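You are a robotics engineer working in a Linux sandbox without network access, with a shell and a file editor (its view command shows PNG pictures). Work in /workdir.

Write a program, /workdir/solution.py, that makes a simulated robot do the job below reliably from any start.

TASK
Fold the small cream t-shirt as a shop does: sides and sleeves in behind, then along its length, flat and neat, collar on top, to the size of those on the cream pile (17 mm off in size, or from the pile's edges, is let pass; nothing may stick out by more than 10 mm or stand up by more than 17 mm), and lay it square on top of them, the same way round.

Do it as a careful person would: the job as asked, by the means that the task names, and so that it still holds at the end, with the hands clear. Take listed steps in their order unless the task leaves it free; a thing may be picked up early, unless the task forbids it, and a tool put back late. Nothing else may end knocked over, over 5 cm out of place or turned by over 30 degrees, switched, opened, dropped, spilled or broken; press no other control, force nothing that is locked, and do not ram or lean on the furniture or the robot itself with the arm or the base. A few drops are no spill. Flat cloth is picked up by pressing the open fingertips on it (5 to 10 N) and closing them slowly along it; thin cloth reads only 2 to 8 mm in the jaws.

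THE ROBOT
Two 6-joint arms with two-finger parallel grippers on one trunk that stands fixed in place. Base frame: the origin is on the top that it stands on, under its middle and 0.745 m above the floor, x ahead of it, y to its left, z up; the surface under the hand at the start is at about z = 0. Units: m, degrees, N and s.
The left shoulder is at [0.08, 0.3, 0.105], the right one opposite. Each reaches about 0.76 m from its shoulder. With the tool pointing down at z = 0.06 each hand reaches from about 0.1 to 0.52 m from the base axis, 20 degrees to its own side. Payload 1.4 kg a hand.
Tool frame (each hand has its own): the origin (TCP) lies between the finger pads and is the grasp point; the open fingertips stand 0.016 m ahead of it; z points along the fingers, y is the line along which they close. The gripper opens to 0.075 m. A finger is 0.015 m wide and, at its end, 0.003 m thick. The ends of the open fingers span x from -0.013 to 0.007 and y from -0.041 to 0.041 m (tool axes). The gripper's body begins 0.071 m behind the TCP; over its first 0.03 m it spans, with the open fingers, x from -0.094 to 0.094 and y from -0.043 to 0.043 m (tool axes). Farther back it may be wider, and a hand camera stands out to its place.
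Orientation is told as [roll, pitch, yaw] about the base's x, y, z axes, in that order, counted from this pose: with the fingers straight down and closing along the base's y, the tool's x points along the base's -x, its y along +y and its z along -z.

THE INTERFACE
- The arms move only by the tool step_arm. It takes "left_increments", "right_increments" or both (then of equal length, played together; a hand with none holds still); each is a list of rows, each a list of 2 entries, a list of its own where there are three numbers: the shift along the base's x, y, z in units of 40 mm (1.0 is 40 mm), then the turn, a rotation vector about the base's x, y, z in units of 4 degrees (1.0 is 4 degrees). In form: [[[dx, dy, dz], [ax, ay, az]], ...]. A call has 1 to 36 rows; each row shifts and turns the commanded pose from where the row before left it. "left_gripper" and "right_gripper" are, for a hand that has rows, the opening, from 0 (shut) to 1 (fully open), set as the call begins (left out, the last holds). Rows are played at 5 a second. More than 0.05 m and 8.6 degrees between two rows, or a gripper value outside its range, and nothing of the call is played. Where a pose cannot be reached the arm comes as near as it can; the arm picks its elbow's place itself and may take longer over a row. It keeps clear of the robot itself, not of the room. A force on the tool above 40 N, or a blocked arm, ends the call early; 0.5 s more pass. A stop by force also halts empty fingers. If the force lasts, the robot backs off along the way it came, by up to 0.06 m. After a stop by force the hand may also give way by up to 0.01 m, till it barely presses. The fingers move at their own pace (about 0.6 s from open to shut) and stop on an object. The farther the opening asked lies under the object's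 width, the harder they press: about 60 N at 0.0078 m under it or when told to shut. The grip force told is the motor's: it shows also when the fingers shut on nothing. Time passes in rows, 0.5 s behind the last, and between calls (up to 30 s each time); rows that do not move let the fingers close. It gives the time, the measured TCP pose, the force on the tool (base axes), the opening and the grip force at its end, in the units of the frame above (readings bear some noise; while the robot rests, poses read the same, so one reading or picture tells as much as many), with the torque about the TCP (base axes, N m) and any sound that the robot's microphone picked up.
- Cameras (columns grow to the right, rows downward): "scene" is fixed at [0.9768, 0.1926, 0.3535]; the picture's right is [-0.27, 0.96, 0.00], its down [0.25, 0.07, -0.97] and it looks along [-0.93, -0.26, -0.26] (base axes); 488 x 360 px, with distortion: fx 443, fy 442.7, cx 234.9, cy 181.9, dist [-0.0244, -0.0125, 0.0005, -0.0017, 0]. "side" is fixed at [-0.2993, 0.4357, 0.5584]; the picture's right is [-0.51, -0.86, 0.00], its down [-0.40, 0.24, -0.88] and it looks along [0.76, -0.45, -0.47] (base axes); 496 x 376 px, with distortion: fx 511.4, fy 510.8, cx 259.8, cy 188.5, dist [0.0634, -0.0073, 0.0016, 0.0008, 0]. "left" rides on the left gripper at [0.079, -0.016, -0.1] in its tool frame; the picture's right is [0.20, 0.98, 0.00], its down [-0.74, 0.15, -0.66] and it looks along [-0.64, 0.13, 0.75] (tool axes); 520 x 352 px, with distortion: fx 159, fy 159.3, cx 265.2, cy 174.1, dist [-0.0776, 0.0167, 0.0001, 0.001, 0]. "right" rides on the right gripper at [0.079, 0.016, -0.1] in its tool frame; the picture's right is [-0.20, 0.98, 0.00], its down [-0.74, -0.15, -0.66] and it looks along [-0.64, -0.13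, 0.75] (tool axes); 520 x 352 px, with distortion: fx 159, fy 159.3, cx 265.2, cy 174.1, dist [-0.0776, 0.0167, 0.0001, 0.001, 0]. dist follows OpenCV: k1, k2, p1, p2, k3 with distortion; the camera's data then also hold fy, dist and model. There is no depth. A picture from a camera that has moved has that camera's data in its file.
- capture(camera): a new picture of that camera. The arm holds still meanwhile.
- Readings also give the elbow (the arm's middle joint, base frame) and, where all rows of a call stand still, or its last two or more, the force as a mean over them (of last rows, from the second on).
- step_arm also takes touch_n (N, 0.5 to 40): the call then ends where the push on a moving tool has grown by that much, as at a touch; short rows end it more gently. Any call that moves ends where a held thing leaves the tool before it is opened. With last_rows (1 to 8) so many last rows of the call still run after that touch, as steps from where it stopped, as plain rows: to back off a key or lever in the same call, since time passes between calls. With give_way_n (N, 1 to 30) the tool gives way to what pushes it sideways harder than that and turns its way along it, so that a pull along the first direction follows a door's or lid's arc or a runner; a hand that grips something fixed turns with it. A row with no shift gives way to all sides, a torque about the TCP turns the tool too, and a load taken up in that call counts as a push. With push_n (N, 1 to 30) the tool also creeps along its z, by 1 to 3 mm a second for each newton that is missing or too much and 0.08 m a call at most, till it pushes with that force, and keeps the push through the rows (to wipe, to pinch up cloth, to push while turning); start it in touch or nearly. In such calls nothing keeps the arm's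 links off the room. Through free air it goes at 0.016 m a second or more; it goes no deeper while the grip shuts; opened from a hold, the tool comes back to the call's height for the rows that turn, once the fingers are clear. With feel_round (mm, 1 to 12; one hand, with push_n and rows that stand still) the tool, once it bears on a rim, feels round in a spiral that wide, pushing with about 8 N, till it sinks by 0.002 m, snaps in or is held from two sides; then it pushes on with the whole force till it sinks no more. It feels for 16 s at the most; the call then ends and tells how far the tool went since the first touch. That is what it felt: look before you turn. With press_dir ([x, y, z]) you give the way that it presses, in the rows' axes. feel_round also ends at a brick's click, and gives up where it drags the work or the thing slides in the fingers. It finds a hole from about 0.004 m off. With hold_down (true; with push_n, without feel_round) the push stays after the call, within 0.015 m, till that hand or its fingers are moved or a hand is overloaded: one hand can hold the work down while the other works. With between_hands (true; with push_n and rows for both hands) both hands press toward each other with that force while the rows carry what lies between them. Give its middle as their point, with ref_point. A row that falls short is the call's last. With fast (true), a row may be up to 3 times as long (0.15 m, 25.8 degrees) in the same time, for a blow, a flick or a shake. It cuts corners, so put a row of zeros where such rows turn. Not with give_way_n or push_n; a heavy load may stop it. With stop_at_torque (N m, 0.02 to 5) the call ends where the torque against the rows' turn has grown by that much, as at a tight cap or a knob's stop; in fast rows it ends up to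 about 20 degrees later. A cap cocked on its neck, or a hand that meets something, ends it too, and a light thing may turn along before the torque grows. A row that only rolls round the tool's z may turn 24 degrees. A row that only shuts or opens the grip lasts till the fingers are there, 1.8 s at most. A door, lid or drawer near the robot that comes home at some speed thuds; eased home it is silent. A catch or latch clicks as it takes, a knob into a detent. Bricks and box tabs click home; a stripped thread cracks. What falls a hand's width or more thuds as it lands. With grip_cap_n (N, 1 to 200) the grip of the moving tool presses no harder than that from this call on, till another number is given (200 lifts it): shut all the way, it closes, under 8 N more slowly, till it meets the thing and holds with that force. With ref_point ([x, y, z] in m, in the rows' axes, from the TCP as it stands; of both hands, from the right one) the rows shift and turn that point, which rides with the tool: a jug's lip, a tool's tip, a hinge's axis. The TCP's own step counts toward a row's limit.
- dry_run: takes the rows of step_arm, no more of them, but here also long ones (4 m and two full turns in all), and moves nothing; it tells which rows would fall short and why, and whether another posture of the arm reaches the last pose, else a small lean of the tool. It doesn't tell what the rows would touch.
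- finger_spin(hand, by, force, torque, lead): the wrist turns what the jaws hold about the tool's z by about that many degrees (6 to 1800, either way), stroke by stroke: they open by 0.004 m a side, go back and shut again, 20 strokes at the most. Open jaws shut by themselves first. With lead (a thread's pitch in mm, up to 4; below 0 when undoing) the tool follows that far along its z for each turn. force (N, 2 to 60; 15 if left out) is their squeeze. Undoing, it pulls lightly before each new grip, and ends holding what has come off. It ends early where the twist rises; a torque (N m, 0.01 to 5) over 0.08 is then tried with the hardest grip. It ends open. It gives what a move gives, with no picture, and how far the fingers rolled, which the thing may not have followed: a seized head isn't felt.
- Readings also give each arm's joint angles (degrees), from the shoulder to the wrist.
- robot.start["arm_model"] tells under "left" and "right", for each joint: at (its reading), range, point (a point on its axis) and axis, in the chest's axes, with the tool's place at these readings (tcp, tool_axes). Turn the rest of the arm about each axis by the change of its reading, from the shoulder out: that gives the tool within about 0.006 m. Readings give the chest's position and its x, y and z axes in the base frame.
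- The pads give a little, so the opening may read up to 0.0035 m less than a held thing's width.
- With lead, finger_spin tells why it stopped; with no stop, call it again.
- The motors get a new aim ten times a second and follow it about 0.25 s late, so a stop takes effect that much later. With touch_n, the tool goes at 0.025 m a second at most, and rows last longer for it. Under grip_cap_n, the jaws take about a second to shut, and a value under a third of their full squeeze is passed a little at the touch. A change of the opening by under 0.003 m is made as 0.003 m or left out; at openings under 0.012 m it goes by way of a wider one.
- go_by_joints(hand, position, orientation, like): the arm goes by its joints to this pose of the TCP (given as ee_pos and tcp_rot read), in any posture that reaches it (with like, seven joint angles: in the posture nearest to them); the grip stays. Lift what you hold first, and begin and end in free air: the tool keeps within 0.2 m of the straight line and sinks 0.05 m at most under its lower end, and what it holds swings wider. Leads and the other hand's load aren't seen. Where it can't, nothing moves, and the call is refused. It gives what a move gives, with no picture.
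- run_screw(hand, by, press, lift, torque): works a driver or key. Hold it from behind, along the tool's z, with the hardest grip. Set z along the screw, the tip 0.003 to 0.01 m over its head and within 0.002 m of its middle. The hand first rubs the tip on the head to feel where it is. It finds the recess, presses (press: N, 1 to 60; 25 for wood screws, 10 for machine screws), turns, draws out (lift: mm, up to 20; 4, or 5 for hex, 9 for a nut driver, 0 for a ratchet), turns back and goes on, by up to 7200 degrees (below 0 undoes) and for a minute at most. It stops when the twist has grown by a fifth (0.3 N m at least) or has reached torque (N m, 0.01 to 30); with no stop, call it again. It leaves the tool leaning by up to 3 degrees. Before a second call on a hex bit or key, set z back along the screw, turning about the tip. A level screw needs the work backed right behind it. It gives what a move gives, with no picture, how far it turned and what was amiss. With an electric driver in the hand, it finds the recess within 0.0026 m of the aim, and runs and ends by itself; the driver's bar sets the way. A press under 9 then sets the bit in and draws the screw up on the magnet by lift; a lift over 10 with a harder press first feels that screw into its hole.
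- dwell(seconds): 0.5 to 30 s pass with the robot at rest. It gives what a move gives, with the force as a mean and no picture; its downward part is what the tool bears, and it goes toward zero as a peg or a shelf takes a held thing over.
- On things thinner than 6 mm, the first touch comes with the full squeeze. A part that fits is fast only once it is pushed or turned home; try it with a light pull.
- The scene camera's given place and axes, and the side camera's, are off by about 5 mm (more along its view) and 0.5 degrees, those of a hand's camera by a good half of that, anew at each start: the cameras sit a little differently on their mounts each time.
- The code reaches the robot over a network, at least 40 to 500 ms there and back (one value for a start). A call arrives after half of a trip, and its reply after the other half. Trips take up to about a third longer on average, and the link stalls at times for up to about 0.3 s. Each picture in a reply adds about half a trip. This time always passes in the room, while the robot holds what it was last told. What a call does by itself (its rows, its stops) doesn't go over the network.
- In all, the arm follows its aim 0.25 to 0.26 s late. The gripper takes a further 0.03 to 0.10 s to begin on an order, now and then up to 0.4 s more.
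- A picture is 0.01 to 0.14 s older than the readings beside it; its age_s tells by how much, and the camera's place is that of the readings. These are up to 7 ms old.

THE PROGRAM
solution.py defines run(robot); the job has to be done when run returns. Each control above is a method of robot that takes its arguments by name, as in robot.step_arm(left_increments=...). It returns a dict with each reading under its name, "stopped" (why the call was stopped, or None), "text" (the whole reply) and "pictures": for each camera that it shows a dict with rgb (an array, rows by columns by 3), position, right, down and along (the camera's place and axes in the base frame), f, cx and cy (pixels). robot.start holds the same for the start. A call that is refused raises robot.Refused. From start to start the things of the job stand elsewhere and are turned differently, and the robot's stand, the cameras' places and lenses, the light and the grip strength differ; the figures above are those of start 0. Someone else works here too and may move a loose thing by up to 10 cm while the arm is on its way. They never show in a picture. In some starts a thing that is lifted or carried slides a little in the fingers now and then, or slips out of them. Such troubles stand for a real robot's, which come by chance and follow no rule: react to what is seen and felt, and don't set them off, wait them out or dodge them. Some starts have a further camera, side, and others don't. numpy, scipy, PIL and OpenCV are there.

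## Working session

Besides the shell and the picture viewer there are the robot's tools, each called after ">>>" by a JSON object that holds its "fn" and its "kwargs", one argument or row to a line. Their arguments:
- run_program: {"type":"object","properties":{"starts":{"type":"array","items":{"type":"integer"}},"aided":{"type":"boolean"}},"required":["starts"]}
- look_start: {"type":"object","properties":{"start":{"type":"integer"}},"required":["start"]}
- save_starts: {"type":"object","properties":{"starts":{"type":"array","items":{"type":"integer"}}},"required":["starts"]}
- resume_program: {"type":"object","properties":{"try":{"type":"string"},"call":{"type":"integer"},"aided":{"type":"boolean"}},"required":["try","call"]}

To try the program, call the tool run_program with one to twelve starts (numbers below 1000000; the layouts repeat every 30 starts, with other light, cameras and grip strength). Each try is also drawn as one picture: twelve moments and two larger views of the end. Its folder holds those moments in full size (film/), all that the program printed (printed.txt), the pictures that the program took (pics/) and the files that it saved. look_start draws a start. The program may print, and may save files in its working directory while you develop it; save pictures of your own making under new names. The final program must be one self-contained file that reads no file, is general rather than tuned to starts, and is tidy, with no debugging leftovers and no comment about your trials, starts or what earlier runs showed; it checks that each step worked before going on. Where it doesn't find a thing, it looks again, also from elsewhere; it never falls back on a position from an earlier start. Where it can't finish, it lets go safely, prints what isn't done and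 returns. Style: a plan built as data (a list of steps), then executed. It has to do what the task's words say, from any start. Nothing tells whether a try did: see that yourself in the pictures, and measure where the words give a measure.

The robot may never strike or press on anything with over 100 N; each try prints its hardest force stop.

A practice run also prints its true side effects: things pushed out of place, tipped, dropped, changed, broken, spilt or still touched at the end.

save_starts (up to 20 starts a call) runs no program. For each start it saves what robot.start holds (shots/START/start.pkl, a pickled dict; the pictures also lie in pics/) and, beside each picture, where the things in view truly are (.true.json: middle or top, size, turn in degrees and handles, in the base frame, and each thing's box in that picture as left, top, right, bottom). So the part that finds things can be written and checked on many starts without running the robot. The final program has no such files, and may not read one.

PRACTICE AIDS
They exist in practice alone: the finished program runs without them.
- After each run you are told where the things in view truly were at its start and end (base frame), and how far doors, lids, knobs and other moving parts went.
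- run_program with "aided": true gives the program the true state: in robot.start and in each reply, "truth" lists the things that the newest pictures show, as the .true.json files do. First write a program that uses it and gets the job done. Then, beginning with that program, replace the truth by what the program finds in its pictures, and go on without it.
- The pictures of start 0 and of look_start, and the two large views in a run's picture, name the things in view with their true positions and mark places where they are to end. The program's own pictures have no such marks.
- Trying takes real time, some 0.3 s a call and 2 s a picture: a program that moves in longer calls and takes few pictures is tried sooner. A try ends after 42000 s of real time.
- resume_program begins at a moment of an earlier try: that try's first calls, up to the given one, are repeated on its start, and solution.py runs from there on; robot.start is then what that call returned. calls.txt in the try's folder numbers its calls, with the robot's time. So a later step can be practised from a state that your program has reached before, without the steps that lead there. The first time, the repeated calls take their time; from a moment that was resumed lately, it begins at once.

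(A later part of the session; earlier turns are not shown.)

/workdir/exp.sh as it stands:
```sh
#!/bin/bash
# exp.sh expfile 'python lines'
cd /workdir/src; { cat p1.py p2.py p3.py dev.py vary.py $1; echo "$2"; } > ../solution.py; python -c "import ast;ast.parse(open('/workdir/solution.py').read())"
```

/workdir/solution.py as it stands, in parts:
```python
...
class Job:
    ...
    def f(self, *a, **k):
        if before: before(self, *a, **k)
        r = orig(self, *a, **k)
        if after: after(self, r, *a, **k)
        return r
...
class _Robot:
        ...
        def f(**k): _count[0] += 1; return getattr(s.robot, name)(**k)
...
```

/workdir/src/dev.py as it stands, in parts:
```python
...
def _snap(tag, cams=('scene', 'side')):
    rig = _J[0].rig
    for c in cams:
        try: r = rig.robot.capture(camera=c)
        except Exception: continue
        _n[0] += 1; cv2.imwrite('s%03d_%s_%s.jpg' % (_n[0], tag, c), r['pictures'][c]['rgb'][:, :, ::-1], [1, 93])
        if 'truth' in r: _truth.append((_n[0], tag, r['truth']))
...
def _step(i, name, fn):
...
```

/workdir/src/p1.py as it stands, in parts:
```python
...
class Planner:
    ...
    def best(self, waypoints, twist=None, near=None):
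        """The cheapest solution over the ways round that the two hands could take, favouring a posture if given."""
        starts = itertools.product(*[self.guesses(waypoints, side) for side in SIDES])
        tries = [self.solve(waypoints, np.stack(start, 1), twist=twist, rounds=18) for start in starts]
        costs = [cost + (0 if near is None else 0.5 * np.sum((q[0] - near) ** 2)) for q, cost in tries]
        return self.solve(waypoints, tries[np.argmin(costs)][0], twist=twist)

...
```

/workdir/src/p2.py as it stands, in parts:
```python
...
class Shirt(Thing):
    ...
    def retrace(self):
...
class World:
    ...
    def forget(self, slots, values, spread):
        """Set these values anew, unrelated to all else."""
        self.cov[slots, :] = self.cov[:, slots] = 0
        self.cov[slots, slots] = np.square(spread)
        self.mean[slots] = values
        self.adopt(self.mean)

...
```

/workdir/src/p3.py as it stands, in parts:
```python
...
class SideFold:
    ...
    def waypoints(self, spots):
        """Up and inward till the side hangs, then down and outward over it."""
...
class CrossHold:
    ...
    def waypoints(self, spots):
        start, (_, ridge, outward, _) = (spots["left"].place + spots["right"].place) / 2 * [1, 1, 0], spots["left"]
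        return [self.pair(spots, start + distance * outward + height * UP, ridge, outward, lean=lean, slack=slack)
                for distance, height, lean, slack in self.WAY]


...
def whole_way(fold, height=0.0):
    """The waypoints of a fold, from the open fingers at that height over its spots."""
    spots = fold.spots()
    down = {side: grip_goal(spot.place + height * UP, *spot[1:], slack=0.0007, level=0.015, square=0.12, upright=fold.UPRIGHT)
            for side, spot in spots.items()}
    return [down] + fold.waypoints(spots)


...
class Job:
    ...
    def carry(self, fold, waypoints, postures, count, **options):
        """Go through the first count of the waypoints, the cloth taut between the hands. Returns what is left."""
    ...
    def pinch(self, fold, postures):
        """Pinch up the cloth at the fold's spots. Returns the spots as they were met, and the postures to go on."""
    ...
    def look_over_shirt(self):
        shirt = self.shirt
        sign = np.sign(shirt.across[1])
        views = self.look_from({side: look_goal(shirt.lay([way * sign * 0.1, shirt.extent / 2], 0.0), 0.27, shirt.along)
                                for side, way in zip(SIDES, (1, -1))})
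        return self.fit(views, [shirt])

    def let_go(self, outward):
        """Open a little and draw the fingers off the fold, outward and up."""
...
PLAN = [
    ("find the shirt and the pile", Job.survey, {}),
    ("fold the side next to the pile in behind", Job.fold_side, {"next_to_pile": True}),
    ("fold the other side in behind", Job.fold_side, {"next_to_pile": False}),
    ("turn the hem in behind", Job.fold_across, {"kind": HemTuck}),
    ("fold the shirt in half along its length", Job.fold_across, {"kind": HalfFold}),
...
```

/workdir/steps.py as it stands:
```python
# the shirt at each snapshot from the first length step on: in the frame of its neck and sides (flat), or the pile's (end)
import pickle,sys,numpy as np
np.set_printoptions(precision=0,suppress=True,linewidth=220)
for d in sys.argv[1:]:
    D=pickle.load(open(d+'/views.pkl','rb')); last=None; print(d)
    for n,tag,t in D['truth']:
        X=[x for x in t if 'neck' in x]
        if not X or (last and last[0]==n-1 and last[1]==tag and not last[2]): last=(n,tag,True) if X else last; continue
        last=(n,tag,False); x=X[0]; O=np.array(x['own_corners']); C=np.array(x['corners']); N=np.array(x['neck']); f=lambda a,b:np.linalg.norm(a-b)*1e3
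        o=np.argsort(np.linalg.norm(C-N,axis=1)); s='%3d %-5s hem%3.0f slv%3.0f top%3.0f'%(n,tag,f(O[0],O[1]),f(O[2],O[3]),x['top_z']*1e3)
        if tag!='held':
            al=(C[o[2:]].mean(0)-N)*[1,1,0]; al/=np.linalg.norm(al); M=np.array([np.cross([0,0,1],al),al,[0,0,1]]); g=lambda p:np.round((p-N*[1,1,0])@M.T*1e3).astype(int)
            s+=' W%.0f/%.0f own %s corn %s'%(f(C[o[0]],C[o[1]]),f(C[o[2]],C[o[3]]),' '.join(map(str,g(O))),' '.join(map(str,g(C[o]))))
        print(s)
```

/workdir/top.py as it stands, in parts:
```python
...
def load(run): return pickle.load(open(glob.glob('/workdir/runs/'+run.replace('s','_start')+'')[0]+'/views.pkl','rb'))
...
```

```bash
cd /workdir && cat src/exp2.py src/exp2b.py | cut -c1-260; head -c 600 runs/016_start6/log.txt; echo; head -c 400 runs/017_start6/log.txt; sed -n '/class LengthFold/,/^def whole_way/p' src_014/p3.py; sed -n '/def check_pile/,/def inspect/p' src_014/p3.py
```

```text
# ---- experiment: a row of hand poses in one hang
def _pose_goal(place, R, point):
    return Goal(point, place, 0.002, [(TOOL_Y, R[:, 0], 0.0, .04), (TOOL_Y, R[:, 2], 0.0, .04), (TOOL_Z, R[:, 0], 0.0, .04), (TOOL_Z, R[:, 2], 1.0, .6)])
def _hang(j):
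    spots, _ = j.held; H = j.hands(); ridge, way = spots['left'].ridge, spots['left'].outward
    P = [t + T @ spots[s].point for s, (t, T) in zip(SIDES, H)]; mid = (P[0] + P[1]) / 2; half = np.linalg.norm(P[0] - P[1]) / 2 + .002
    j.planner.apart = 0.0
    def go(centre, tw=0, yaw=0, span=0, lean=0, snap=True, speed=.1):
        w = {}
        for s, sg, (t, T) in zip(SIDES, (1, -1), H):
            inward = unit(np.cross(UP, ridge)) * sg; back = UP * sg * np.sign(np.cross(ridge, way)[2])
            R = turn(np.cross(UP, way) * np.radians(lean)) @ turn(back * np.radians(yaw)) @ turn(inward * np.radians(tw)) @ T
            w[s] = _pose_goal(centre + sg * (half + span / 2e3) * ridge, R, spots[s].point)
        q, cost = j.planner.solve([w], j.rig.q[None]); path = np.linspace(j.rig.q, q[0], 4)[1:]
        ws = [{s: Goal(w[s].point, (lambda c: c[0] + c[1] @ w[s].point)(a.chain(j.rig.q[k])) * (1 - f) + f * w[s].place, .001, [(ax, d, (a.chain(p[k])[1] @ ax) @ d, .04) for ax, d, _, _ in w[s].aims]) for k, (s, a) in enumerate(zip(SIDES, j.planner.true_arms))
        path = j.planner.solve(ws, path)[0]; _step_now[0] = 0; j.rig.follow(path, speed=speed, settle=4 if snap else 0)
        if snap:
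            _snap('held'); x = [x for _, _, t in _truth[-2:] for x in t if 'neck' in x][-1]; M = np.array([ridge, way, UP]); O = (np.array(x['own_corners']) - centre) @ M.T * 1e3
            print('tw%d yaw%d sp%d ln%d c%.0f tilt' % (tw, yaw, span, lean, cost), *['%.0f' % (-sg * np.degrees(np.arcsin(T[:, 2] @ ridge))) for sg, (t, T) in zip((1, -1), j.hands())], 'gap', j.rig.gaps * 1e3, 'hem%.0f slv%.0f' % (abs(O[0, 0] - O[1, 0]), abs(O
    go(mid + .12 * UP, snap=False); c = mid * [1, 1, 0] + .25 * UP - .03 * way
    for cfg in X['cfgs']: go(c, *cfg)
PLAN[5:] = [('hang', _hang, {})]

# ---- experiment: length fold on the table with given tilts
def _tilted(ws, tilts):
    for w, t in zip(ws, tilts):
        for side, sign, tt in zip(SIDES, (-1, 1), np.ones(2) * t):
            a = w[side].aims; a[2] = (TOOL_Z, a[2][1], sign * np.sin(np.radians(tt)), 0.04)
    return ws
_ww, _lw = whole_way, LengthFold.waypoints
def whole_way(fold, height=0.0):
    ws = _ww(fold, height); _tilted(ws[:1], [X['t0']]); return ws
LengthFold.waypoints = lambda s, spots: _tilted(_lw(s, spots), [(np.array(X['t0']) + X['t1']) / 2] + [X['t1']] * 9)
LengthFold.TWIST = 1.0
def _fake(j, r, robot):
    real = copy.deepcopy(j.pile); s = j.shirt; c = s.lay([0, 0.2], 0.0); sl = j.world.slots[j.pile]
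    j.world.forget(sl, [c[0], c[1], s.values[2], -0.042], [1e-4] * 4); j.planner.pile = real; j.planner.apart = .012


def _insp(j):
    j.look_from({side: look_goal(j.pile.lay([0, 0], 0.0) + [0, y, 0], 0.27, j.pile.along) for side, y in zip(SIDES, (0.02, -0.3))}); _snap('end')
PLAN[-1] = ('look', _insp, {})

# ---- experiment: a row of hand poses in one hang
def _pose_goal(place, R, point):
    return Goal(point, place, 0.002, [(TOOL_Y, R[:, 0], 0.0, .04), (TOOL_Y, R[:, 2], 0.0, .04), (TOOL_Z, R[:, 0], 0.0, .04), (TOOL_Z, R[:, 2], 1.0, .6)])
def _hang(j):
    spots, _ = j.held; H = j.hands(); ridge, way = spots['left'].ridge, spots['left'].outward
    P = [t + T @ spots[s].point for s, (t, T) in zip(SIDES, H)]; mid = (P[0] + P[1]) / 2; half = np.linalg.norm(P[0] - P[1]) / 2 + .002
    j.planner.apart = 0.0
    def go(centre, tw=0, yaw=0, span=0, lean=0, snap=True, speed=.1):
        w = {}
        for s, sg, (t, T) in zip(SIDES, (1, -1), H):
            inward = unit(np.cross(UP, ridge)) * sg; back = UP * sg * np.sign(np.cross(ridge, way)[2])
            R = turn(np.cross(UP, way) * np.radians(lean)) @ turn(back * np.radians(yaw)) @ turn(inward * np.radians(tw)) @ T
            w[s] = _pose_goal(centre + sg * (half + span / 2e3) * ridge, R, spots[s].point)
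        q, cost = j.planner.solve([w], j.rig.q[None]); path = np.linspace(j.rig.q, q[0], 4)[1:]
        ws = [{s: Goal(w[s].point, (lambda c: c[0] + c[1] @ w[s].point)(a.chain(j.rig.q[k])) * (1 - f) + f * w[s].place, .001, [(ax, d, (a.chain(p[k])[1] @ ax) @ d, .04) for ax, d, _, _ in w[s].aims]) for k, (s, a) in enumerate(zip(SIDES, j.planner.true_arms))
        path = j.planner.solve(ws, path)[0]; _step_now[0] = 0; j.rig.follow(path, speed=speed, settle=4 if snap else 0)
        if snap:
            _snap('held'); x = [x for _, _, t in _truth[-2:] for x in t if 'neck' in x][-1]; M = np.array([ridge, way, UP]); O = (np.array(x['own_corners']) - centre) @ M.T * 1e3
            print('tw%d yaw%d sp%d ln%d c%.0f tilt' % (tw, yaw, span, lean, cost), *['%.0f' % (-sg * np.degrees(np.arcsin(T[:, 2] @ ridge))) for sg, (t, T) in zip((1, -1), j.hands())], 'gap', j.rig.gaps * 1e3, 'hem%.0f slv%.0f' % (abs(O[0, 0] - O[1, 0]), abs(O
    go(mid + .12 * UP, snap=False); c = mid * [1, 1, 0] + .25 * UP - .03 * way
    for cfg in X['cfgs']: go(c, *cfg)
PLAN[5:] = [('hang', _hang, {})]
start R ('014_start6', 4) None
   truth {'centre': [0.44, -0.145, 0.002], 'own_corners': [[0.22, 0.036, 0.002], [0.198, -0.296, 0.002], [0.537, -0.405, 0.003], [0.572, 0.099, 0.003]], 'neck': [0.643, -0.159, 0.002]}
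   truth {'centre': [0.252, 0.23, 0.031], 'yaw': -81.0}
   truth {'centre': [0.254, 0.227, 0.01], 'yaw': -83.0}
== 4 take the shirt up by its middle call 61
t114 w7 n25 open=0.05 tips [415.6  -2.2  59.2] [406.1 -69.   65.1] gap [49.7 50. ] Fz -0.9 0.2 
      miss [2.  0.3 1.2] [-0.3 -0.8  7. ] dq [0.3 4.8]
   fit1 l [73.1] tip own [-36.3 220.4] z58.6 marks 0 shirt [633.9 -64.1 172.
start R ('014_start6', 4) None
   truth {'centre': [0.44, -0.145, 0.002], 'own_corners': [[0.22, 0.036, 0.002], [0.198, -0.296, 0.002], [0.537, -0.405, 0.003], [0.572, 0.099, 0.003]], 'neck': [0.643, -0.159, 0.002]}
   truth {'centre': [0.252, 0.23, 0.031], 'yaw': -81.0}
   truth {'centre': [0.254, 0.227, 0.01], 'yaw': -83.0}
== 4 take the shirt up by its middle call 61
t115 w6 n25 open=0.05 tips class LengthFold:
    """How the two hands fold the hem half in behind, laying the shirt on the pile."""

    OPENING, THINNEST, TWIST, UPRIGHT = 0.05, 0.004, 0.05, 0.25
    LINE, INSET, STRETCH = 0.226, 0.025, 0.005
    # The way down on to the pile: distance still to go, height, lean and slack.
    SWEEP = ((0.215, 0.235, 0, 0.006), (0.205, 0.18, 0, 0.004), (0.155, 0.125, 0, 0.004), (0.1, 0.075, 10, 0.003),
             (0.035, 0.035, 25, 0.002), (0.0, 0.025, 35, 0.0015))

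    def __init__(self, shirt, pile):
        self.shirt, self.pile = shirt, pile

    def spots(self):
        shirt = self.shirt
        collar, middle, hem = (shirt.warp([(shirt.edge(1, along) - shirt.edge(-1, along)) / 2, along], 0.008)
                               for along in (0.02, self.LINE, Shirt.LENGTH - 0.02))
        way = unit(hem - collar)
        half = (shirt.edge(1, self.LINE) + shirt.edge(-1, self.LINE)) / 2 - self.INSET
        ridge = np.cross(UP, way) * np.sign(way[0])
        return {side: Spot(middle + sign * half * ridge, ridge, way) for side, sign in zip(SIDES, (1, -1))}

    def waypoints(self, spots):
        """Up till both halves hang, over to the pile's collar, then down and on to its folded edge."""
        pile = self.pile
        (first, ridge, way, _), second = spots["left"], spots["right"].place
        start, half = (first + second) / 2 * [1, 1, 0], np.linalg.norm(first - second) / 2 + self.STRETCH
        pile_ridge = pile.across * np.sign(pile.across @ ridge)
        ridge_height = self.OPENING / 2 - 0.003
        hang = self.LINE + 0.01 - ridge_height
        end = pile.lay([0, Pile.LENGTH / 2 - ridge_height], pile.top)

        def pair(middle, share, **options):
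            line, outward = unit(ridge + share * (pile_ridge - ridge)), unit(way + share * (pile.along - way))
            return {side: grip_goal(middle + sign * half * line, line, outward, spots[side].point, **options)
                    for side, sign in zip(SIDES, (1, -1))}

        sweep = [pair(end - rest * pile.along + height * UP, 1, lean=lean, slack=slack) for rest, height, lean, slack in self.SWEEP]
        over, wide = (sweep[0]["left"].place + sweep[0]["right"].place) / 2, np.array([0.03, 0.03, 0.006])
        return [pair(start + 0.12 * UP, 0, slack=0.008), pair(start + (hang + 0.02) * UP, 0, slack=wide),
                pair((start + over) / 2 * [1, 1, 0] + (over[2] + 0.008) * UP, 0.5, slack=wide), *sweep]


def whole_way(fold, height=0.0):
    def check_pile(self):
        """Look at the pile from the very postures in which the shirt will be laid on it."""
        postures = self.planner.best(whole_way(LengthFold(self.shirt, self.pile)), LengthFold.TWIST)[0]
        for index in (5, 6):
            self.travel(postures[index], opening=FULL_GAP)
            self.look([self.pile])
        self.keep_clear_of_pile()

    def take_up(self):
        fold = LengthFold(self.shirt, self.pile)
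        self.held = self.pinch(fold, self.planner.best(whole_way(fold), fold.TWIST)[0])

    def lay_on_pile(self):
        fold, (spots, postures) = LengthFold(self.shirt, self.pile), self.held
        rest = self.carry(fold, fold.waypoints(spots), postures, 2, speed=0.1, settle=1)
        rest = self.carry(fold, *rest, 2, speed=0.1, settle=3)
        rest = self.carry(fold, *rest, 4, speed=0.08)
        self.carry(fold, *rest, 1, speed=0.05, settle=1)
        self.let_go(self.pile.along)

    def inspect(self):
```

```bash
cd /workdir && export OMP_NUM_THREADS=1 OPENBLAS_NUM_THREADS=1; tail -2 solution.py | cut -c1-600; grep -v '^   fit' runs/020_start6/log.txt | grep -v miss | sed -n 4,40p | cut -c1-170; cat > prof.py <<'E'
# hem corners, sleeve tips and neck (x, z) at each snapshot
import pickle,sys,numpy as np
np.set_printoptions(precision=0,suppress=True,linewidth=220)
for d in sys.argv[1:]:
    D=pickle.load(open(d+'/views.pkl','rb')); last=None; print(d)
    for n,tag,t in D['truth']:
        X=[x for x in t if 'neck' in x]
        if not X: continue
        x=X[0]; O=np.array(x['own_corners'])*1e3
        if last is not None and last[0]==n-1 and last[1]==tag and not last[2]: last=(n,tag,True); continue
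        last=(n,tag,False); f=np.linalg.norm
        print(n,tag,'hem',O[0],O[1],'d%.0f'%f(O[0]-O[1]),'slv',O[2],O[3],'d%.0f'%f(O[2]-O[3]),'neck',np.array(x['neck'])*1e3,'top%.0f'%(x['top_z']*1e3))
E
python prof.py runs/020_start6
```

```text
PLAN[3:5] = [('half', _step(3, 'half', _half), {})]
RESUME=("014_start6",4,3); X=dict(legs=[3,2,3]); HalfFold.LINE=.232; HalfFold.STRETCH=.003; HalfFold.WAY=((-.03,.07,0,.004),(-.08,.125,0,.004),(-.125,.158,0,.002),(-.06,.155,0,.002),(0,.135,0,.003),(.05,.095,5,.003),(.1,.05,15,.003),(.145,.022,25,.002))
   truth {'centre': [0.254, 0.227, 0.01], 'yaw': -83.0}
== 3 half call 61
t114 w7 n25 open=0.05 tips [409.7  18.5  60.7] [395.1 -89.1  63.8] gap [49.7 50. ] Fz -1.0 0.0 
t116 w10 n5 tips [410.8  24.8  33. ] [397.6 -89.9  36.3] gap [49.7 50. ] Fz 0.6 0.8 
t119 w18 n4 tips [408.3  26.   15.8] [397.2 -90.7  18.3] gap [49.7 50. ] Fz 0.9 0.6 
t122 w43 n8 push=7.0 tips [411.5  23.3   4.7] [399.6 -86.8   6. ] gap [49.7 50. ] Fz 6.0 4.8 
t130 w120 n6 push=7.0 open=0.0 tips [413.8  20.3   5. ] [403.1 -82.    4.7] gap [6.1 4.7] Fz 8.0 8.5 
t131 w135 n3 tips [410.8  23.1   7.2] [401.1 -83.2   6.6] gap [6.1 4.7] Fz 0.5 2.3 
t135 w172 n15 tips [526.1  10.4 156.9] [ 509.5 -107.   145.6] gap [4.7 4.3] Fz -2.4 -1.1 
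t138 w211 n10 tips [417.1  24.9 130.8] [401.9 -90.1 130.4] gap [4.7 4.3] Fz 1.1 1.1 
t142 w264 n14 tips [270.   44.   30.4] [257.6 -72.   24.8] gap [4.7 4.3] Fz 0.5 0.1 
t144 w288 n3 open=0.028 tips [269.1  45.3  29. ] [256.5 -71.6  24.9] gap [27.7 27.4] Fz -0.1 1.0 
t147 w299 n7 tips [257.7  60.  107.1] [252.  -87.4 101.3] gap [27.7 27.4] Fz -1.2 -1.2 
t157 w304 n23 open=0.075 tips [406.8 122.6 140.2] [ 364.7 -185.5  139.8] gap [74.9 74.9] Fz -1.7 -1.0 
== 5 look at the pile again call 93
t170 w314 n25 open=0.075 tips [122.1 272.4 181.6] [135.9 140.7 188.7] gap [74.9 74.9] Fz 0.8 -2.3 
t172 w316 n5 open=0.075 tips [149.1 280.6 145.5] [177.  144.8 135.1] gap [74.9 74.9] Fz 1.7 0.6 CUT None left hand out of reach, approached as far as the arm can: row 4 (
t175 w318 n10 open=0.075 tips [151.1 278.9 144.4] [175.6 149.6 153. ] gap [74.9 74.9] Fz 1.2 0.9 
== 6 take the shirt up by its shoulders call 101
t181 w322 n17 open=0.072 tips [441.5  35.9  59.1] [438.3 -94.4  59.5] gap [71.6 72. ] Fz -0.3 1.0 
t184 w328 n5 tips [441.   37.8  34.1] [435.8 -94.6  33.4] gap [71.6 72. ] Fz 0.1 0.9 
t186 w338 n4 tips [442.2  40.   16.5] [435.9 -94.9  15.2] gap [71.6 72. ] Fz 1.9 0.6 
t189 w366 n8 push=7.0 tips [442.6  39.6  12. ] [436.8 -94.    8.8] gap [72. 72.] Fz 8.2 7.2 
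t197 w449 n6 push=7.0 open=0.0 tips [440.3  33.8  12.7] [436.  -90.2  10. ] gap [6.8 7.9] Fz 7.1 7.8 
t198 w465 n3 tips [439.5  35.   14.9] [435.2 -92.2  13.9] gap [6.8 7.6] Fz 1.3 1.5 
== 7 lay the shirt on the pile call 117
t202 w512 n14 tips [321.8  48.2 200.4] [313.6 -83.9 202.2] gap [6.5 7.6] Fz -1.4 -2.2 
t208 w575 n20 tips [115.7 272.5 229.6] [127.9 139.7 240.2] gap [6.5 7.2] Fz 1.9 -3.0 
t212 w633 n15 tips [237.8 289.   91.1] [254.6 156.5  87.1] gap [6.5 7.2] Fz 0.1 1.0 
t215 w666 n6 tips [261.1 293.3  73.6] [277.9 165.5  75.2] gap [6.5 6.8] Fz 0.4 0.7 
t222 w727 n3 open=0.028 tips [261.8 293.4  73.2] [281.5 165.2  73.6] gap [28.4 28.1] Fz 0.8 1.1 
t224 w745 n7 tips [237.1 305.2 145.7] [261.3 144.1 140.9] gap [28.4 28.1] Fz -1.5 -1.8 
== 8 check the result call 131
t230 w751 n15 open=0.075 tips [191.1 205.  135.8] [300.2   0.5  72.8] gap [74.9 74.9] Fz -1.5 -0.6 
runs/020_start6
9 held hem [456.  -7.   2.] [446. -54.   1.] d48 slv [579.  24.  18.] [535. -91.   1.] d124 neck [631. -48.   2.] top168
11 held hem [453.  -9.   1.] [432. -61.   1.] d56 slv [515.  13.   5.] [488. -84.   1.] d101 neck [577. -40.   2.] top144
13 held hem [389.   1.   1.] [381. -58.   1.] d60 slv [427.  29.   9.] [410. -70.   3.] d101 neck [487. -20.   2.] top42
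17 fold hem [389.   1.   1.] [381. -58.   1.] d60 slv [427.  29.   8.] [410. -70.   2.] d101 neck [487. -20.   2.] top35
31 grip hem [397.   0.   1.] [383. -58.   1.] d60 slv [445.  23.  14.] [431. -69.   1.] d94 neck [468. -21.   2.] top38
33 held hem [396.   2.   1.] [383. -58.   1.] d61 slv [328.  30. 194.] [340. -52. 141.] d98 neck [341. -13. 180.] top222
35 held hem [309. 111.  10.] [262.  62.   9.] d68 slv [125. 251. 216.] [154. 179. 166.] d92 neck [147. 211. 221.] top263
37 held hem [309. 111.  11.] [261.  62.   9.] d69 slv [224. 265.  62.] [198. 198.  57.] d72 neck [266. 229.  67.] top111
39 held hem [308. 111.  12.] [260.  63.  10.] d68 slv [242. 269.  54.] [213. 201.  54.] d74 neck [289. 234.  49.] top92
41 end hem [308. 111.  12.] [260.  63.   9.] d68 slv [240. 269.  54.] [213. 200.  53.] d74 neck [304. 231.  43.] top79
```

```bash
cd /workdir && cat > src/exp4.py <<'E'

# ---- experiment: cross folds with a snapshot after each leg
def _cross(j, kind, legs):
    fold, shirt = kind(j.shirt), j.shirt
    j.planner.apart = fold.APART
    spots, postures = j.pinch(fold, j.planner.best(whole_way(fold), fold.TWIST)[0]); _snap('grip', ('scene',))
    rest = fold.waypoints(spots), postures
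    for n in legs: rest = j.carry(fold, *rest, n, speed=0.08, settle=1)
    outward = spots["left"].outward; j.let_go(outward); slots = j.world.slots[shirt]
    j.world.forget(slots[:3], shirt.values[:3] + [*(fold.WAY[-1][0] * outward[:2]), 0], [0.015, 0.015, 0.04])
    shirt.extent = fold.LINE - 0.03; shirt.retrace(); j.look_over_shirt(); _snap('fold')
PLAN[3:] = [('one', _step(3, 'one', lambda j: _cross(j, HemTuck, X['legs1'])), {}), ('two', _step(4, 'two', lambda j: _cross(j, HalfFold, X['legs2'])), {}), ('end', _step(5, 'end', lambda j: None), {})]
E
./exp.sh exp4.py 'RESUME=("014_start6",4,3); X=dict(legs1=[2,2,3],legs2=[1,3]); CrossHold.STRETCH=.003; HemTuck.LINE=.26; HemTuck.WAY=((-.05,.08,0,.005),(-.11,.165,0,.003),(-.085,.15,5,.003),(-.04,.135,10,.003),(.01,.1,15,.003),(.05,.055,20,.003),(.075,.022,25,.002)); HalfFold.LINE=.208; HalfFold.WAY=((.015,.045,0,.003),(.06,.045,5,.003),(.1,.03,15,.003),(.115,.022,25,.002))'
```

```text
(no output)
```

>>> {"fn": "resume_program", "kwargs": {
  "try": "014_start6",
  "call": 61,
  "aided": true
}}

```text
start 6: the program ran to its end; ended at 202 s after 64 calls; force stops 0; side effects: none; picture: runs/021_start6/film.png
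truly, at the start (base frame, m): small cream t-shirt middle [0.44, -0.145, 0.002], its own corners (two of the hem, then the upper outer ends) [[0.22, 0.036, 0.002], [0.198, -0.296, 0.002], [0.537, -0.405, 0.003], [0.572, 0.099, 0.003]], the middle of its top edge [0.643, -0.159, 0.002], 100% lying open; folded cream t-shirt middle [0.252, 0.23, 0.031], turned -81.0 degrees; folded cream t-shirt middle [0.254, 0.227, 0.01], turned -83.0 degrees; paper offcut middle [0.28, -0.58, 0.015], its own corners [[0.223, -0.545, 0.015], [0.218, -0.605, 0.015], [0.337, -0.615, 0.015], [0.342, -0.555, 0.015]], 100% lying open; desk fan middle [0.702, -0.595, 0.215], turned -20.0 degrees
truly, at the end (base frame, m): small cream t-shirt middle [0.287, -0.017, 0.011], its own corners (two of the hem, then the upper outer ends) [[0.322, 0.018, 0.014], [0.305, -0.082, 0.007], [0.37, 0.032, 0.006], [0.348, -0.078, 0.001]], the middle of its top edge [0.425, -0.037, 0.002], 31% lying open; folded cream t-shirt middle [0.256, 0.227, 0.031], turned -79.0 degrees; folded cream t-shirt middle [0.258, 0.225, 0.01], turned -82.0 degrees; paper offcut middle [0.28, -0.58, 0.015], its own corners [[0.223, -0.545, 0.015], [0.218, -0.605, 0.015], [0.337, -0.615, 0.015], [0.342, -0.555, 0.015]], 100% lying open
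```

```bash
cd /workdir && export OMP_NUM_THREADS=1 OPENBLAS_NUM_THREADS=1; grep -v '^   fit' runs/021_start6/log.txt | grep -v miss | sed -n 5,40p | grep -v 'gap .4[0-9]' | cut -c1-150; python prof.py runs/021_start6; python crop.py v/a.jpg 4 330 021s6:held:0:scene 021s6:held:1:scene 021s6:held:2:scene 021s6:fold:0:scene 021s6:held:0:side 021s6:held:1:side 021s6:held:2:side 021s6:fold:0:side 021s6:held:3:side 021s6:held:4:side 021s6:fold:1
```

```text
== 3 one call 61
t122 w92 n6 push=7.0 open=0.0 tips [391.9  26.5   5.3] [380.  -81.3  10.6] gap [4.7 5. ] Fz 8.0 7.9 
t123 w104 n3 tips [390.2  27.5   6.7] [376.3 -83.9  12.4] gap [4.7 5. ] Fz 2.2 0.1 
t128 w141 n15 tips [485.3  21.5 166.6] [ 471.9 -103.4  168.2] gap [4.7 4.7] Fz -1.9 -2.1 
t130 w165 n7 tips [429.8  26.3 131.2] [413.3 -93.2 137.1] gap [4.7 4.7] Fz 0.8 0.5 
t134 w195 n13 tips [317.6  42.6  29.8] [301.4 -78.   32.6] gap [4.7 4.7] Fz 0.0 0.0 
t136 w213 n3 open=0.028 tips [318.   43.5  29.6] [301.6 -79.8  32.2] gap [27.7 27.7] Fz 0.8 0.1 
t139 w223 n7 tips [304.7  61.  106.2] [ 283.  -100.   102.9] gap [27.7 27.7] Fz -1.1 -0.7 
t150 w230 n24 open=0.075 tips [468.4  26.9 150.3] [ 422.8 -205.6  128.6] gap [74.9 74.9] Fz -0.9 -0.7 
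== 4 two call 96
t159 w238 n29 open=0.05 tips [347.9  33.7  51.7] [338.9 -89.6  55.9] gap [50.  49.7] Fz 0.9 0.2 
t162 w245 n4 tips [346.7  36.   33.3] [337.5 -87.1  33.9] gap [50.  49.7] Fz 0.3 1.4 
t164 w265 n4 tips [348.8  37.6  20.7] [336.6 -84.8  17.8] gap [50.  49.7] Fz 1.2 1.6 
t167 w300 n8 push=7.0 tips [351.4  36.7   6.8] [337.2 -84.5  10.7] gap [50.  49.7] Fz 6.6 8.6 
t175 w424 n6 push=7.0 open=0.0 tips [354.7  31.1   6.1] [344.9 -79.2  11.1] gap [4.3 6.5] Fz 7.9 8.4 
t176 w445 n3 tips [353.7  32.2   7.8] [342.4 -81.3  14.2] gap [4.3 6.5] Fz 1.8 0.9 
t178 w473 n5 tips [329.   44.6  32.4] [320.9 -84.4  37.4] gap [4.3 6.5] Fz -0.1 -0.7 
t182 w502 n9 tips [237.1  50.3  23.7] [224.5 -74.7  27. ] gap [4.3 6.5] Fz -0.3 0.5 
t188 w547 n3 open=0.028 tips [238.   51.2  23.3] [224.8 -76.2  25.9] gap [28.4 28.4] Fz 0.7 0.5 
t191 w555 n7 tips [227.7  66.8  97.6] [211.3 -91.3 104.1] gap [28.4 28.4] Fz -1.1 -0.8 
t200 w560 n22 open=0.075 tips [362.3 129.1 139.7] [ 324.8 -181.   136.6] gap [74.9 74.9] Fz -0.8 0.0 
== 5 end call 125
runs/021_start6
11 grip hem [249.  18.   2.] [238. -38.   2.] d57 slv [566.  16.  14.] [ 550. -110.    1.] d128 neck [625. -58.   2.] top31
12 held hem [490.  12.   4.] [471. -72.  11.] d86 slv [568.  16.  14.] [518. -91.   1.] d119 neck [625. -57.   2.] top183
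14 held hem [483.   8.   6.] [464. -77.   4.] d87 slv [546.  19.   8.] [510. -92.   2.] d117 neck [611. -52.   2.] top147
16 held hem [442.  11.  11.] [428. -84.   6.] d96 slv [493.  28.   8.] [470. -85.   1.] d116 neck [555. -40.   2.] top44
20 fold hem [443.  11.  11.] [428. -84.   6.] d96 slv [493.  28.   8.] [470. -85.   1.] d116 neck [555. -40.   2.] top40
30 grip hem [437.  10.  13.] [420. -86.   5.] d98 slv [485.  24.   7.] [463. -86.   1.] d112 neck [542. -45.   2.] top35
31 held hem [412.  14.  14.] [397. -87.   7.] d102 slv [460.  28.   7.] [441. -82.   1.] d112 neck [518. -40.   2.] top54
33 held hem [321.  18.  14.] [303. -83.   8.] d103 slv [369.  32.   7.] [347. -78.   1.] d112 neck [425. -37.   2.] top42
37 fold hem [322.  18.  14.] [305. -82.   7.] d102 slv [370.  32.   6.] [348. -78.   1.] d112 neck [425. -37.   2.] top38
```

View /workdir/v/a.jpg

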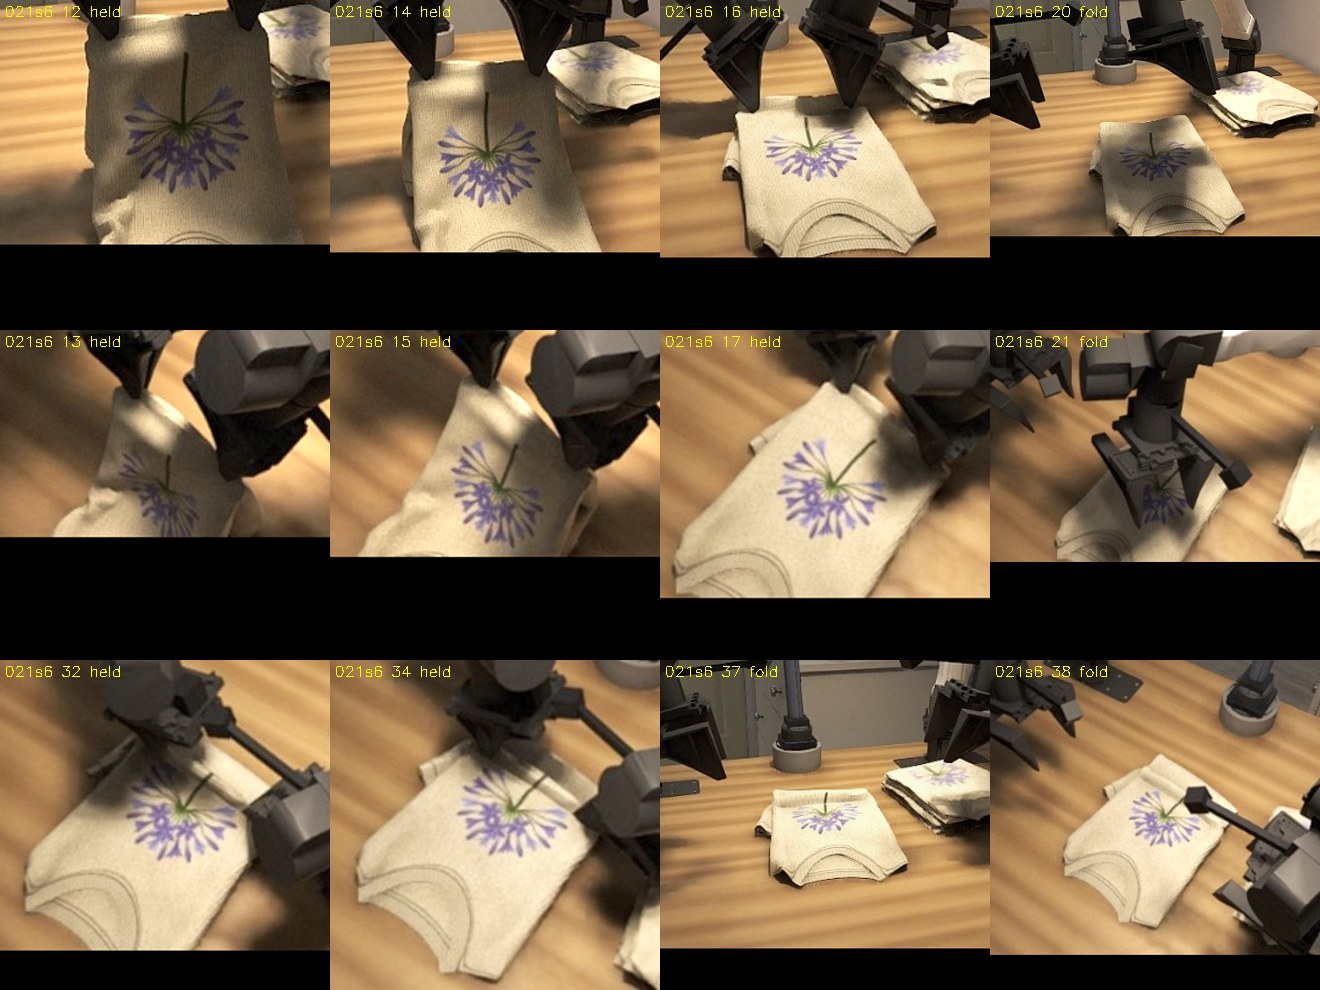

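```bash
cd /workdir && export OMP_NUM_THREADS=1 OPENBLAS_NUM_THREADS=1; for r in 015 016 017 018; do cat runs/${r}_start6/printed.txt | cut -c1-170 | head -14; done; python steps.py runs/015_start6 runs/016_start6 runs/017_start6 runs/018_start6 | grep -v held | cut -c1-220; ls runs/01[5-8]_start6/ | grep -c end; for r in 015 016 017 018; do tail -1 runs/${r}_start6/solution.py 2>/dev/null | cut -c1-300; done; ls runs/017_start6 | tr '\n' ' ' | cut -c1-900
```

```text
tw0 yaw0 sp0 ln0 c96 tilt 29 25 gap [5.  6.5] hem84 slv55 [  49    1 -189] [ -36    1 -177] [  38  -19 -170] [ -17    2 -161] neck [  19  -22 -203]
tw15 yaw0 sp0 ln0 c37 tilt 39 35 gap [5.  6.5] hem61 slv50 [  33   13 -191] [ -28    8 -176] [  34   -7 -173] [ -16   18 -160] neck [  22  -17 -207]
tw30 yaw0 sp0 ln0 c7 tilt 52 51 gap [5.  6.5] hem40 slv26 [  38    7 -169] [  -2   23 -171] [  37  -12 -163] [  12   38 -140] neck [  20  -18 -185]
tw45 yaw0 sp0 ln0 c0 tilt 64 65 gap [5.  6.1] hem43 slv29 [  25   13 -178] [ -19   14 -175] [  23   -5 -171] [  -5   36 -146] neck [   3  -19 -194]
tw0 yaw0 sp0 ln0 c96 tilt 29 27 gap [5.  6.1] hem116 slv23 [  59   -3 -187] [ -56   -3 -170] [  21  -16 -171] [  -2    9 -162] neck [  16  -30 -200]
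tw0 yaw30 sp0 ln0 c179 tilt 24 29 gap [5.  6.1] hem107 slv13 [  50  -10 -187] [ -57    0 -182] [  11  -18 -185] [  -2    8 -162] neck [  29  -44 -204]
tw0 yaw-30 sp0 ln0 c184 tilt 28 30 gap [5.  6.1] hem138 slv2 [  78  -14 -196] [ -60  -12 -175] [  13   -9 -179] [  15    6 -180] neck [  11  -30 -208]
tw25 yaw30 sp0 ln0 c106 tilt 35 46 gap [4.7 6.1] hem70 slv17 [  45  -10 -176] [ -25    3 -181] [  28  -23 -177] [  11   21 -151] neck [  48  -56 -190]
tw25 yaw-30 sp0 ln0 c158 tilt 51 48 gap [4.7 6.1] hem77 slv30 [  28   13 -194] [ -48    5 -177] [  19   -1 -177] [ -11   30 -166] neck [  12  -22 -208]
tw25 yaw0 sp-20 ln0 c16 tilt 47 46 gap [4.7 6.1] hem64 slv20 [  37  -13 -173] [ -27    3 -181] [  32  -21 -179] [  13   19 -149] neck [  48  -55 -186]
tw25 yaw0 sp8 ln0 c15 tilt 47 46 gap [4.7 6.1] hem79 slv32 [  27   11 -202] [ -52   -6 -181] [  15   -4 -184] [ -17   24 -174] neck [   7  -22 -218]
tw25 yaw0 sp0 ln50 c0 tilt 45 47 gap [4.7 5. ] hem106 slv10 [  58  -14 -187] [ -49  -16 -180] [  25  -16 -175] [  14    5 -164] neck [  35  -30 -196]
tw0 yaw0 sp0 ln0 c96 tilt 29 26 gap [4.7 4.7] hem135 slv9 [  71  -12 -179] [ -64   -2 -172] [   7  -18 -178] [  15   -5 -161] neck [  28  -31 -194]
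runs/015_start6
  9 grip  hem 53 slv129 top 34 W173/181 own [-30 384   2] [ 23 380   1] [-68  67  14] [61 68  1] corn [77  4 18] [-95  11   3] [ 91 372   7] [-91 379  11]
 19 end   hem 65 slv 82 top 44 W199/159 own [-7 48  4] [54 71  4] [-36  33  12] [29 82  2] corn [-99   8   4] [99 10  9] [-79 207  31] [ 79 219  17]
runs/016_start6
  9 grip  hem 41 slv128 top 31 W163/173 own [-20 379   2] [ 21 384   1] [-62  71  14] [65 65  1] corn [74  0 19] [-88  12   9] [-86 375   3] [ 86 377  12]
 19 end   hem 72 slv 57 top 43 W214/159 own [-16  38   7] [55 51  6] [-16  34   8] [34 61  6] corn [-100    7    8] [114  18   9] [-79 212  30] [ 79 220  35]
runs/017_start6
 13 grip  hem 35 slv129 top 31 W165/171 own [-17 376   2] [ 18 378   1] [-66  69  14] [63 67  1] corn [75  2 20] [-90   8  10] [ 85 374   9] [-85 375   6]
runs/018_start6
 15 fold  hem 64 slv128 top 40 W172/145 own [-23 295   1] [ 40 304   3] [-63  71  14] [63 66  1] corn [76  0 18] [-95  16   2] [-70 329  19] [ 70 359   2]
 31 fold  hem 61 slv125 top 48 W170/150 own [-15 105  22] [ 45 104  13] [-67  65  10] [58 68  1] corn [73  3 19] [-96  13   2] [-75 213  21] [ 75 215  16]
 45 grip  hem 60 slv109 top 47 W145/152 own [-19  82  15] [40 85  2] [-64  34   4] [44 42  1] corn [54 -1  5] [-89  23   1] [ 76 188  21] [-76 198  14]
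 55 end   hem 67 slv 71 top 79 W121/119 own [ 68 163   9] [ 53 228  13] [-87  35  65] [-33  76  45] corn [-65 -68  50] [-136   30   55] [ 58 220  11] [-58 244  30]
6
RESUME=("014_start6",4); X=dict(t0=20,t1=45); LengthFold.INSET=.022
RESUME=("014_start6",4); X=dict(t0=28,t1=28); LengthFold.INSET=.047
RESUME=("014_start6",4); X=dict(t0=18,t1=18,cfgs=[(0,0),(15,0),(30,0),(45,0),(0,0),(0,30),(0,-30),(25,30),(25,-30),(25,0,-20),(25,0,8),(25,0,0,50),(0,0)]); LengthFold.INSET=.027
RESUME=("014_start6",4,3)
calls.txt film film.png job4.pkl log.txt pics printed.txt s001_fit_left.jpg s002_fit_right.jpg s003_fit_left.jpg s004_fit_right.jpg s005_fit_left.jpg s006_fit_right.jpg s007_fit_left.jpg s008_fit_right.jpg s009_fit_left.jpg s010_fit_right.jpg s011_fit_left.jpg s012_fit_right.jpg s013_grip_left.jpg s014_grip_right.jpg s015_held_scene.jpg s016_held_side.jpg s017_held_scene.jpg s018_held_side.jpg s019_held_scene.jpg s020_held_side.jpg s021_held_scene.jpg s022_held_side.jpg s023_held_scene.jpg s024_held_side.jpg s025_held_scene.jpg s026_held_side.jpg s027_held_scene.jpg s028_held_side.jpg s029_held_scene.jpg s030_held_side.jpg s031_held_scene.jpg s032_held_side.jpg s033_held_scene.jpg s034_held_side.jpg s035_held_scene.jpg s036_held_side.jpg s037_held_scene.jpg s038_held_side.jpg s039_held_scene.jpg s040_held_side.jpg solution.py views.pkl 
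```

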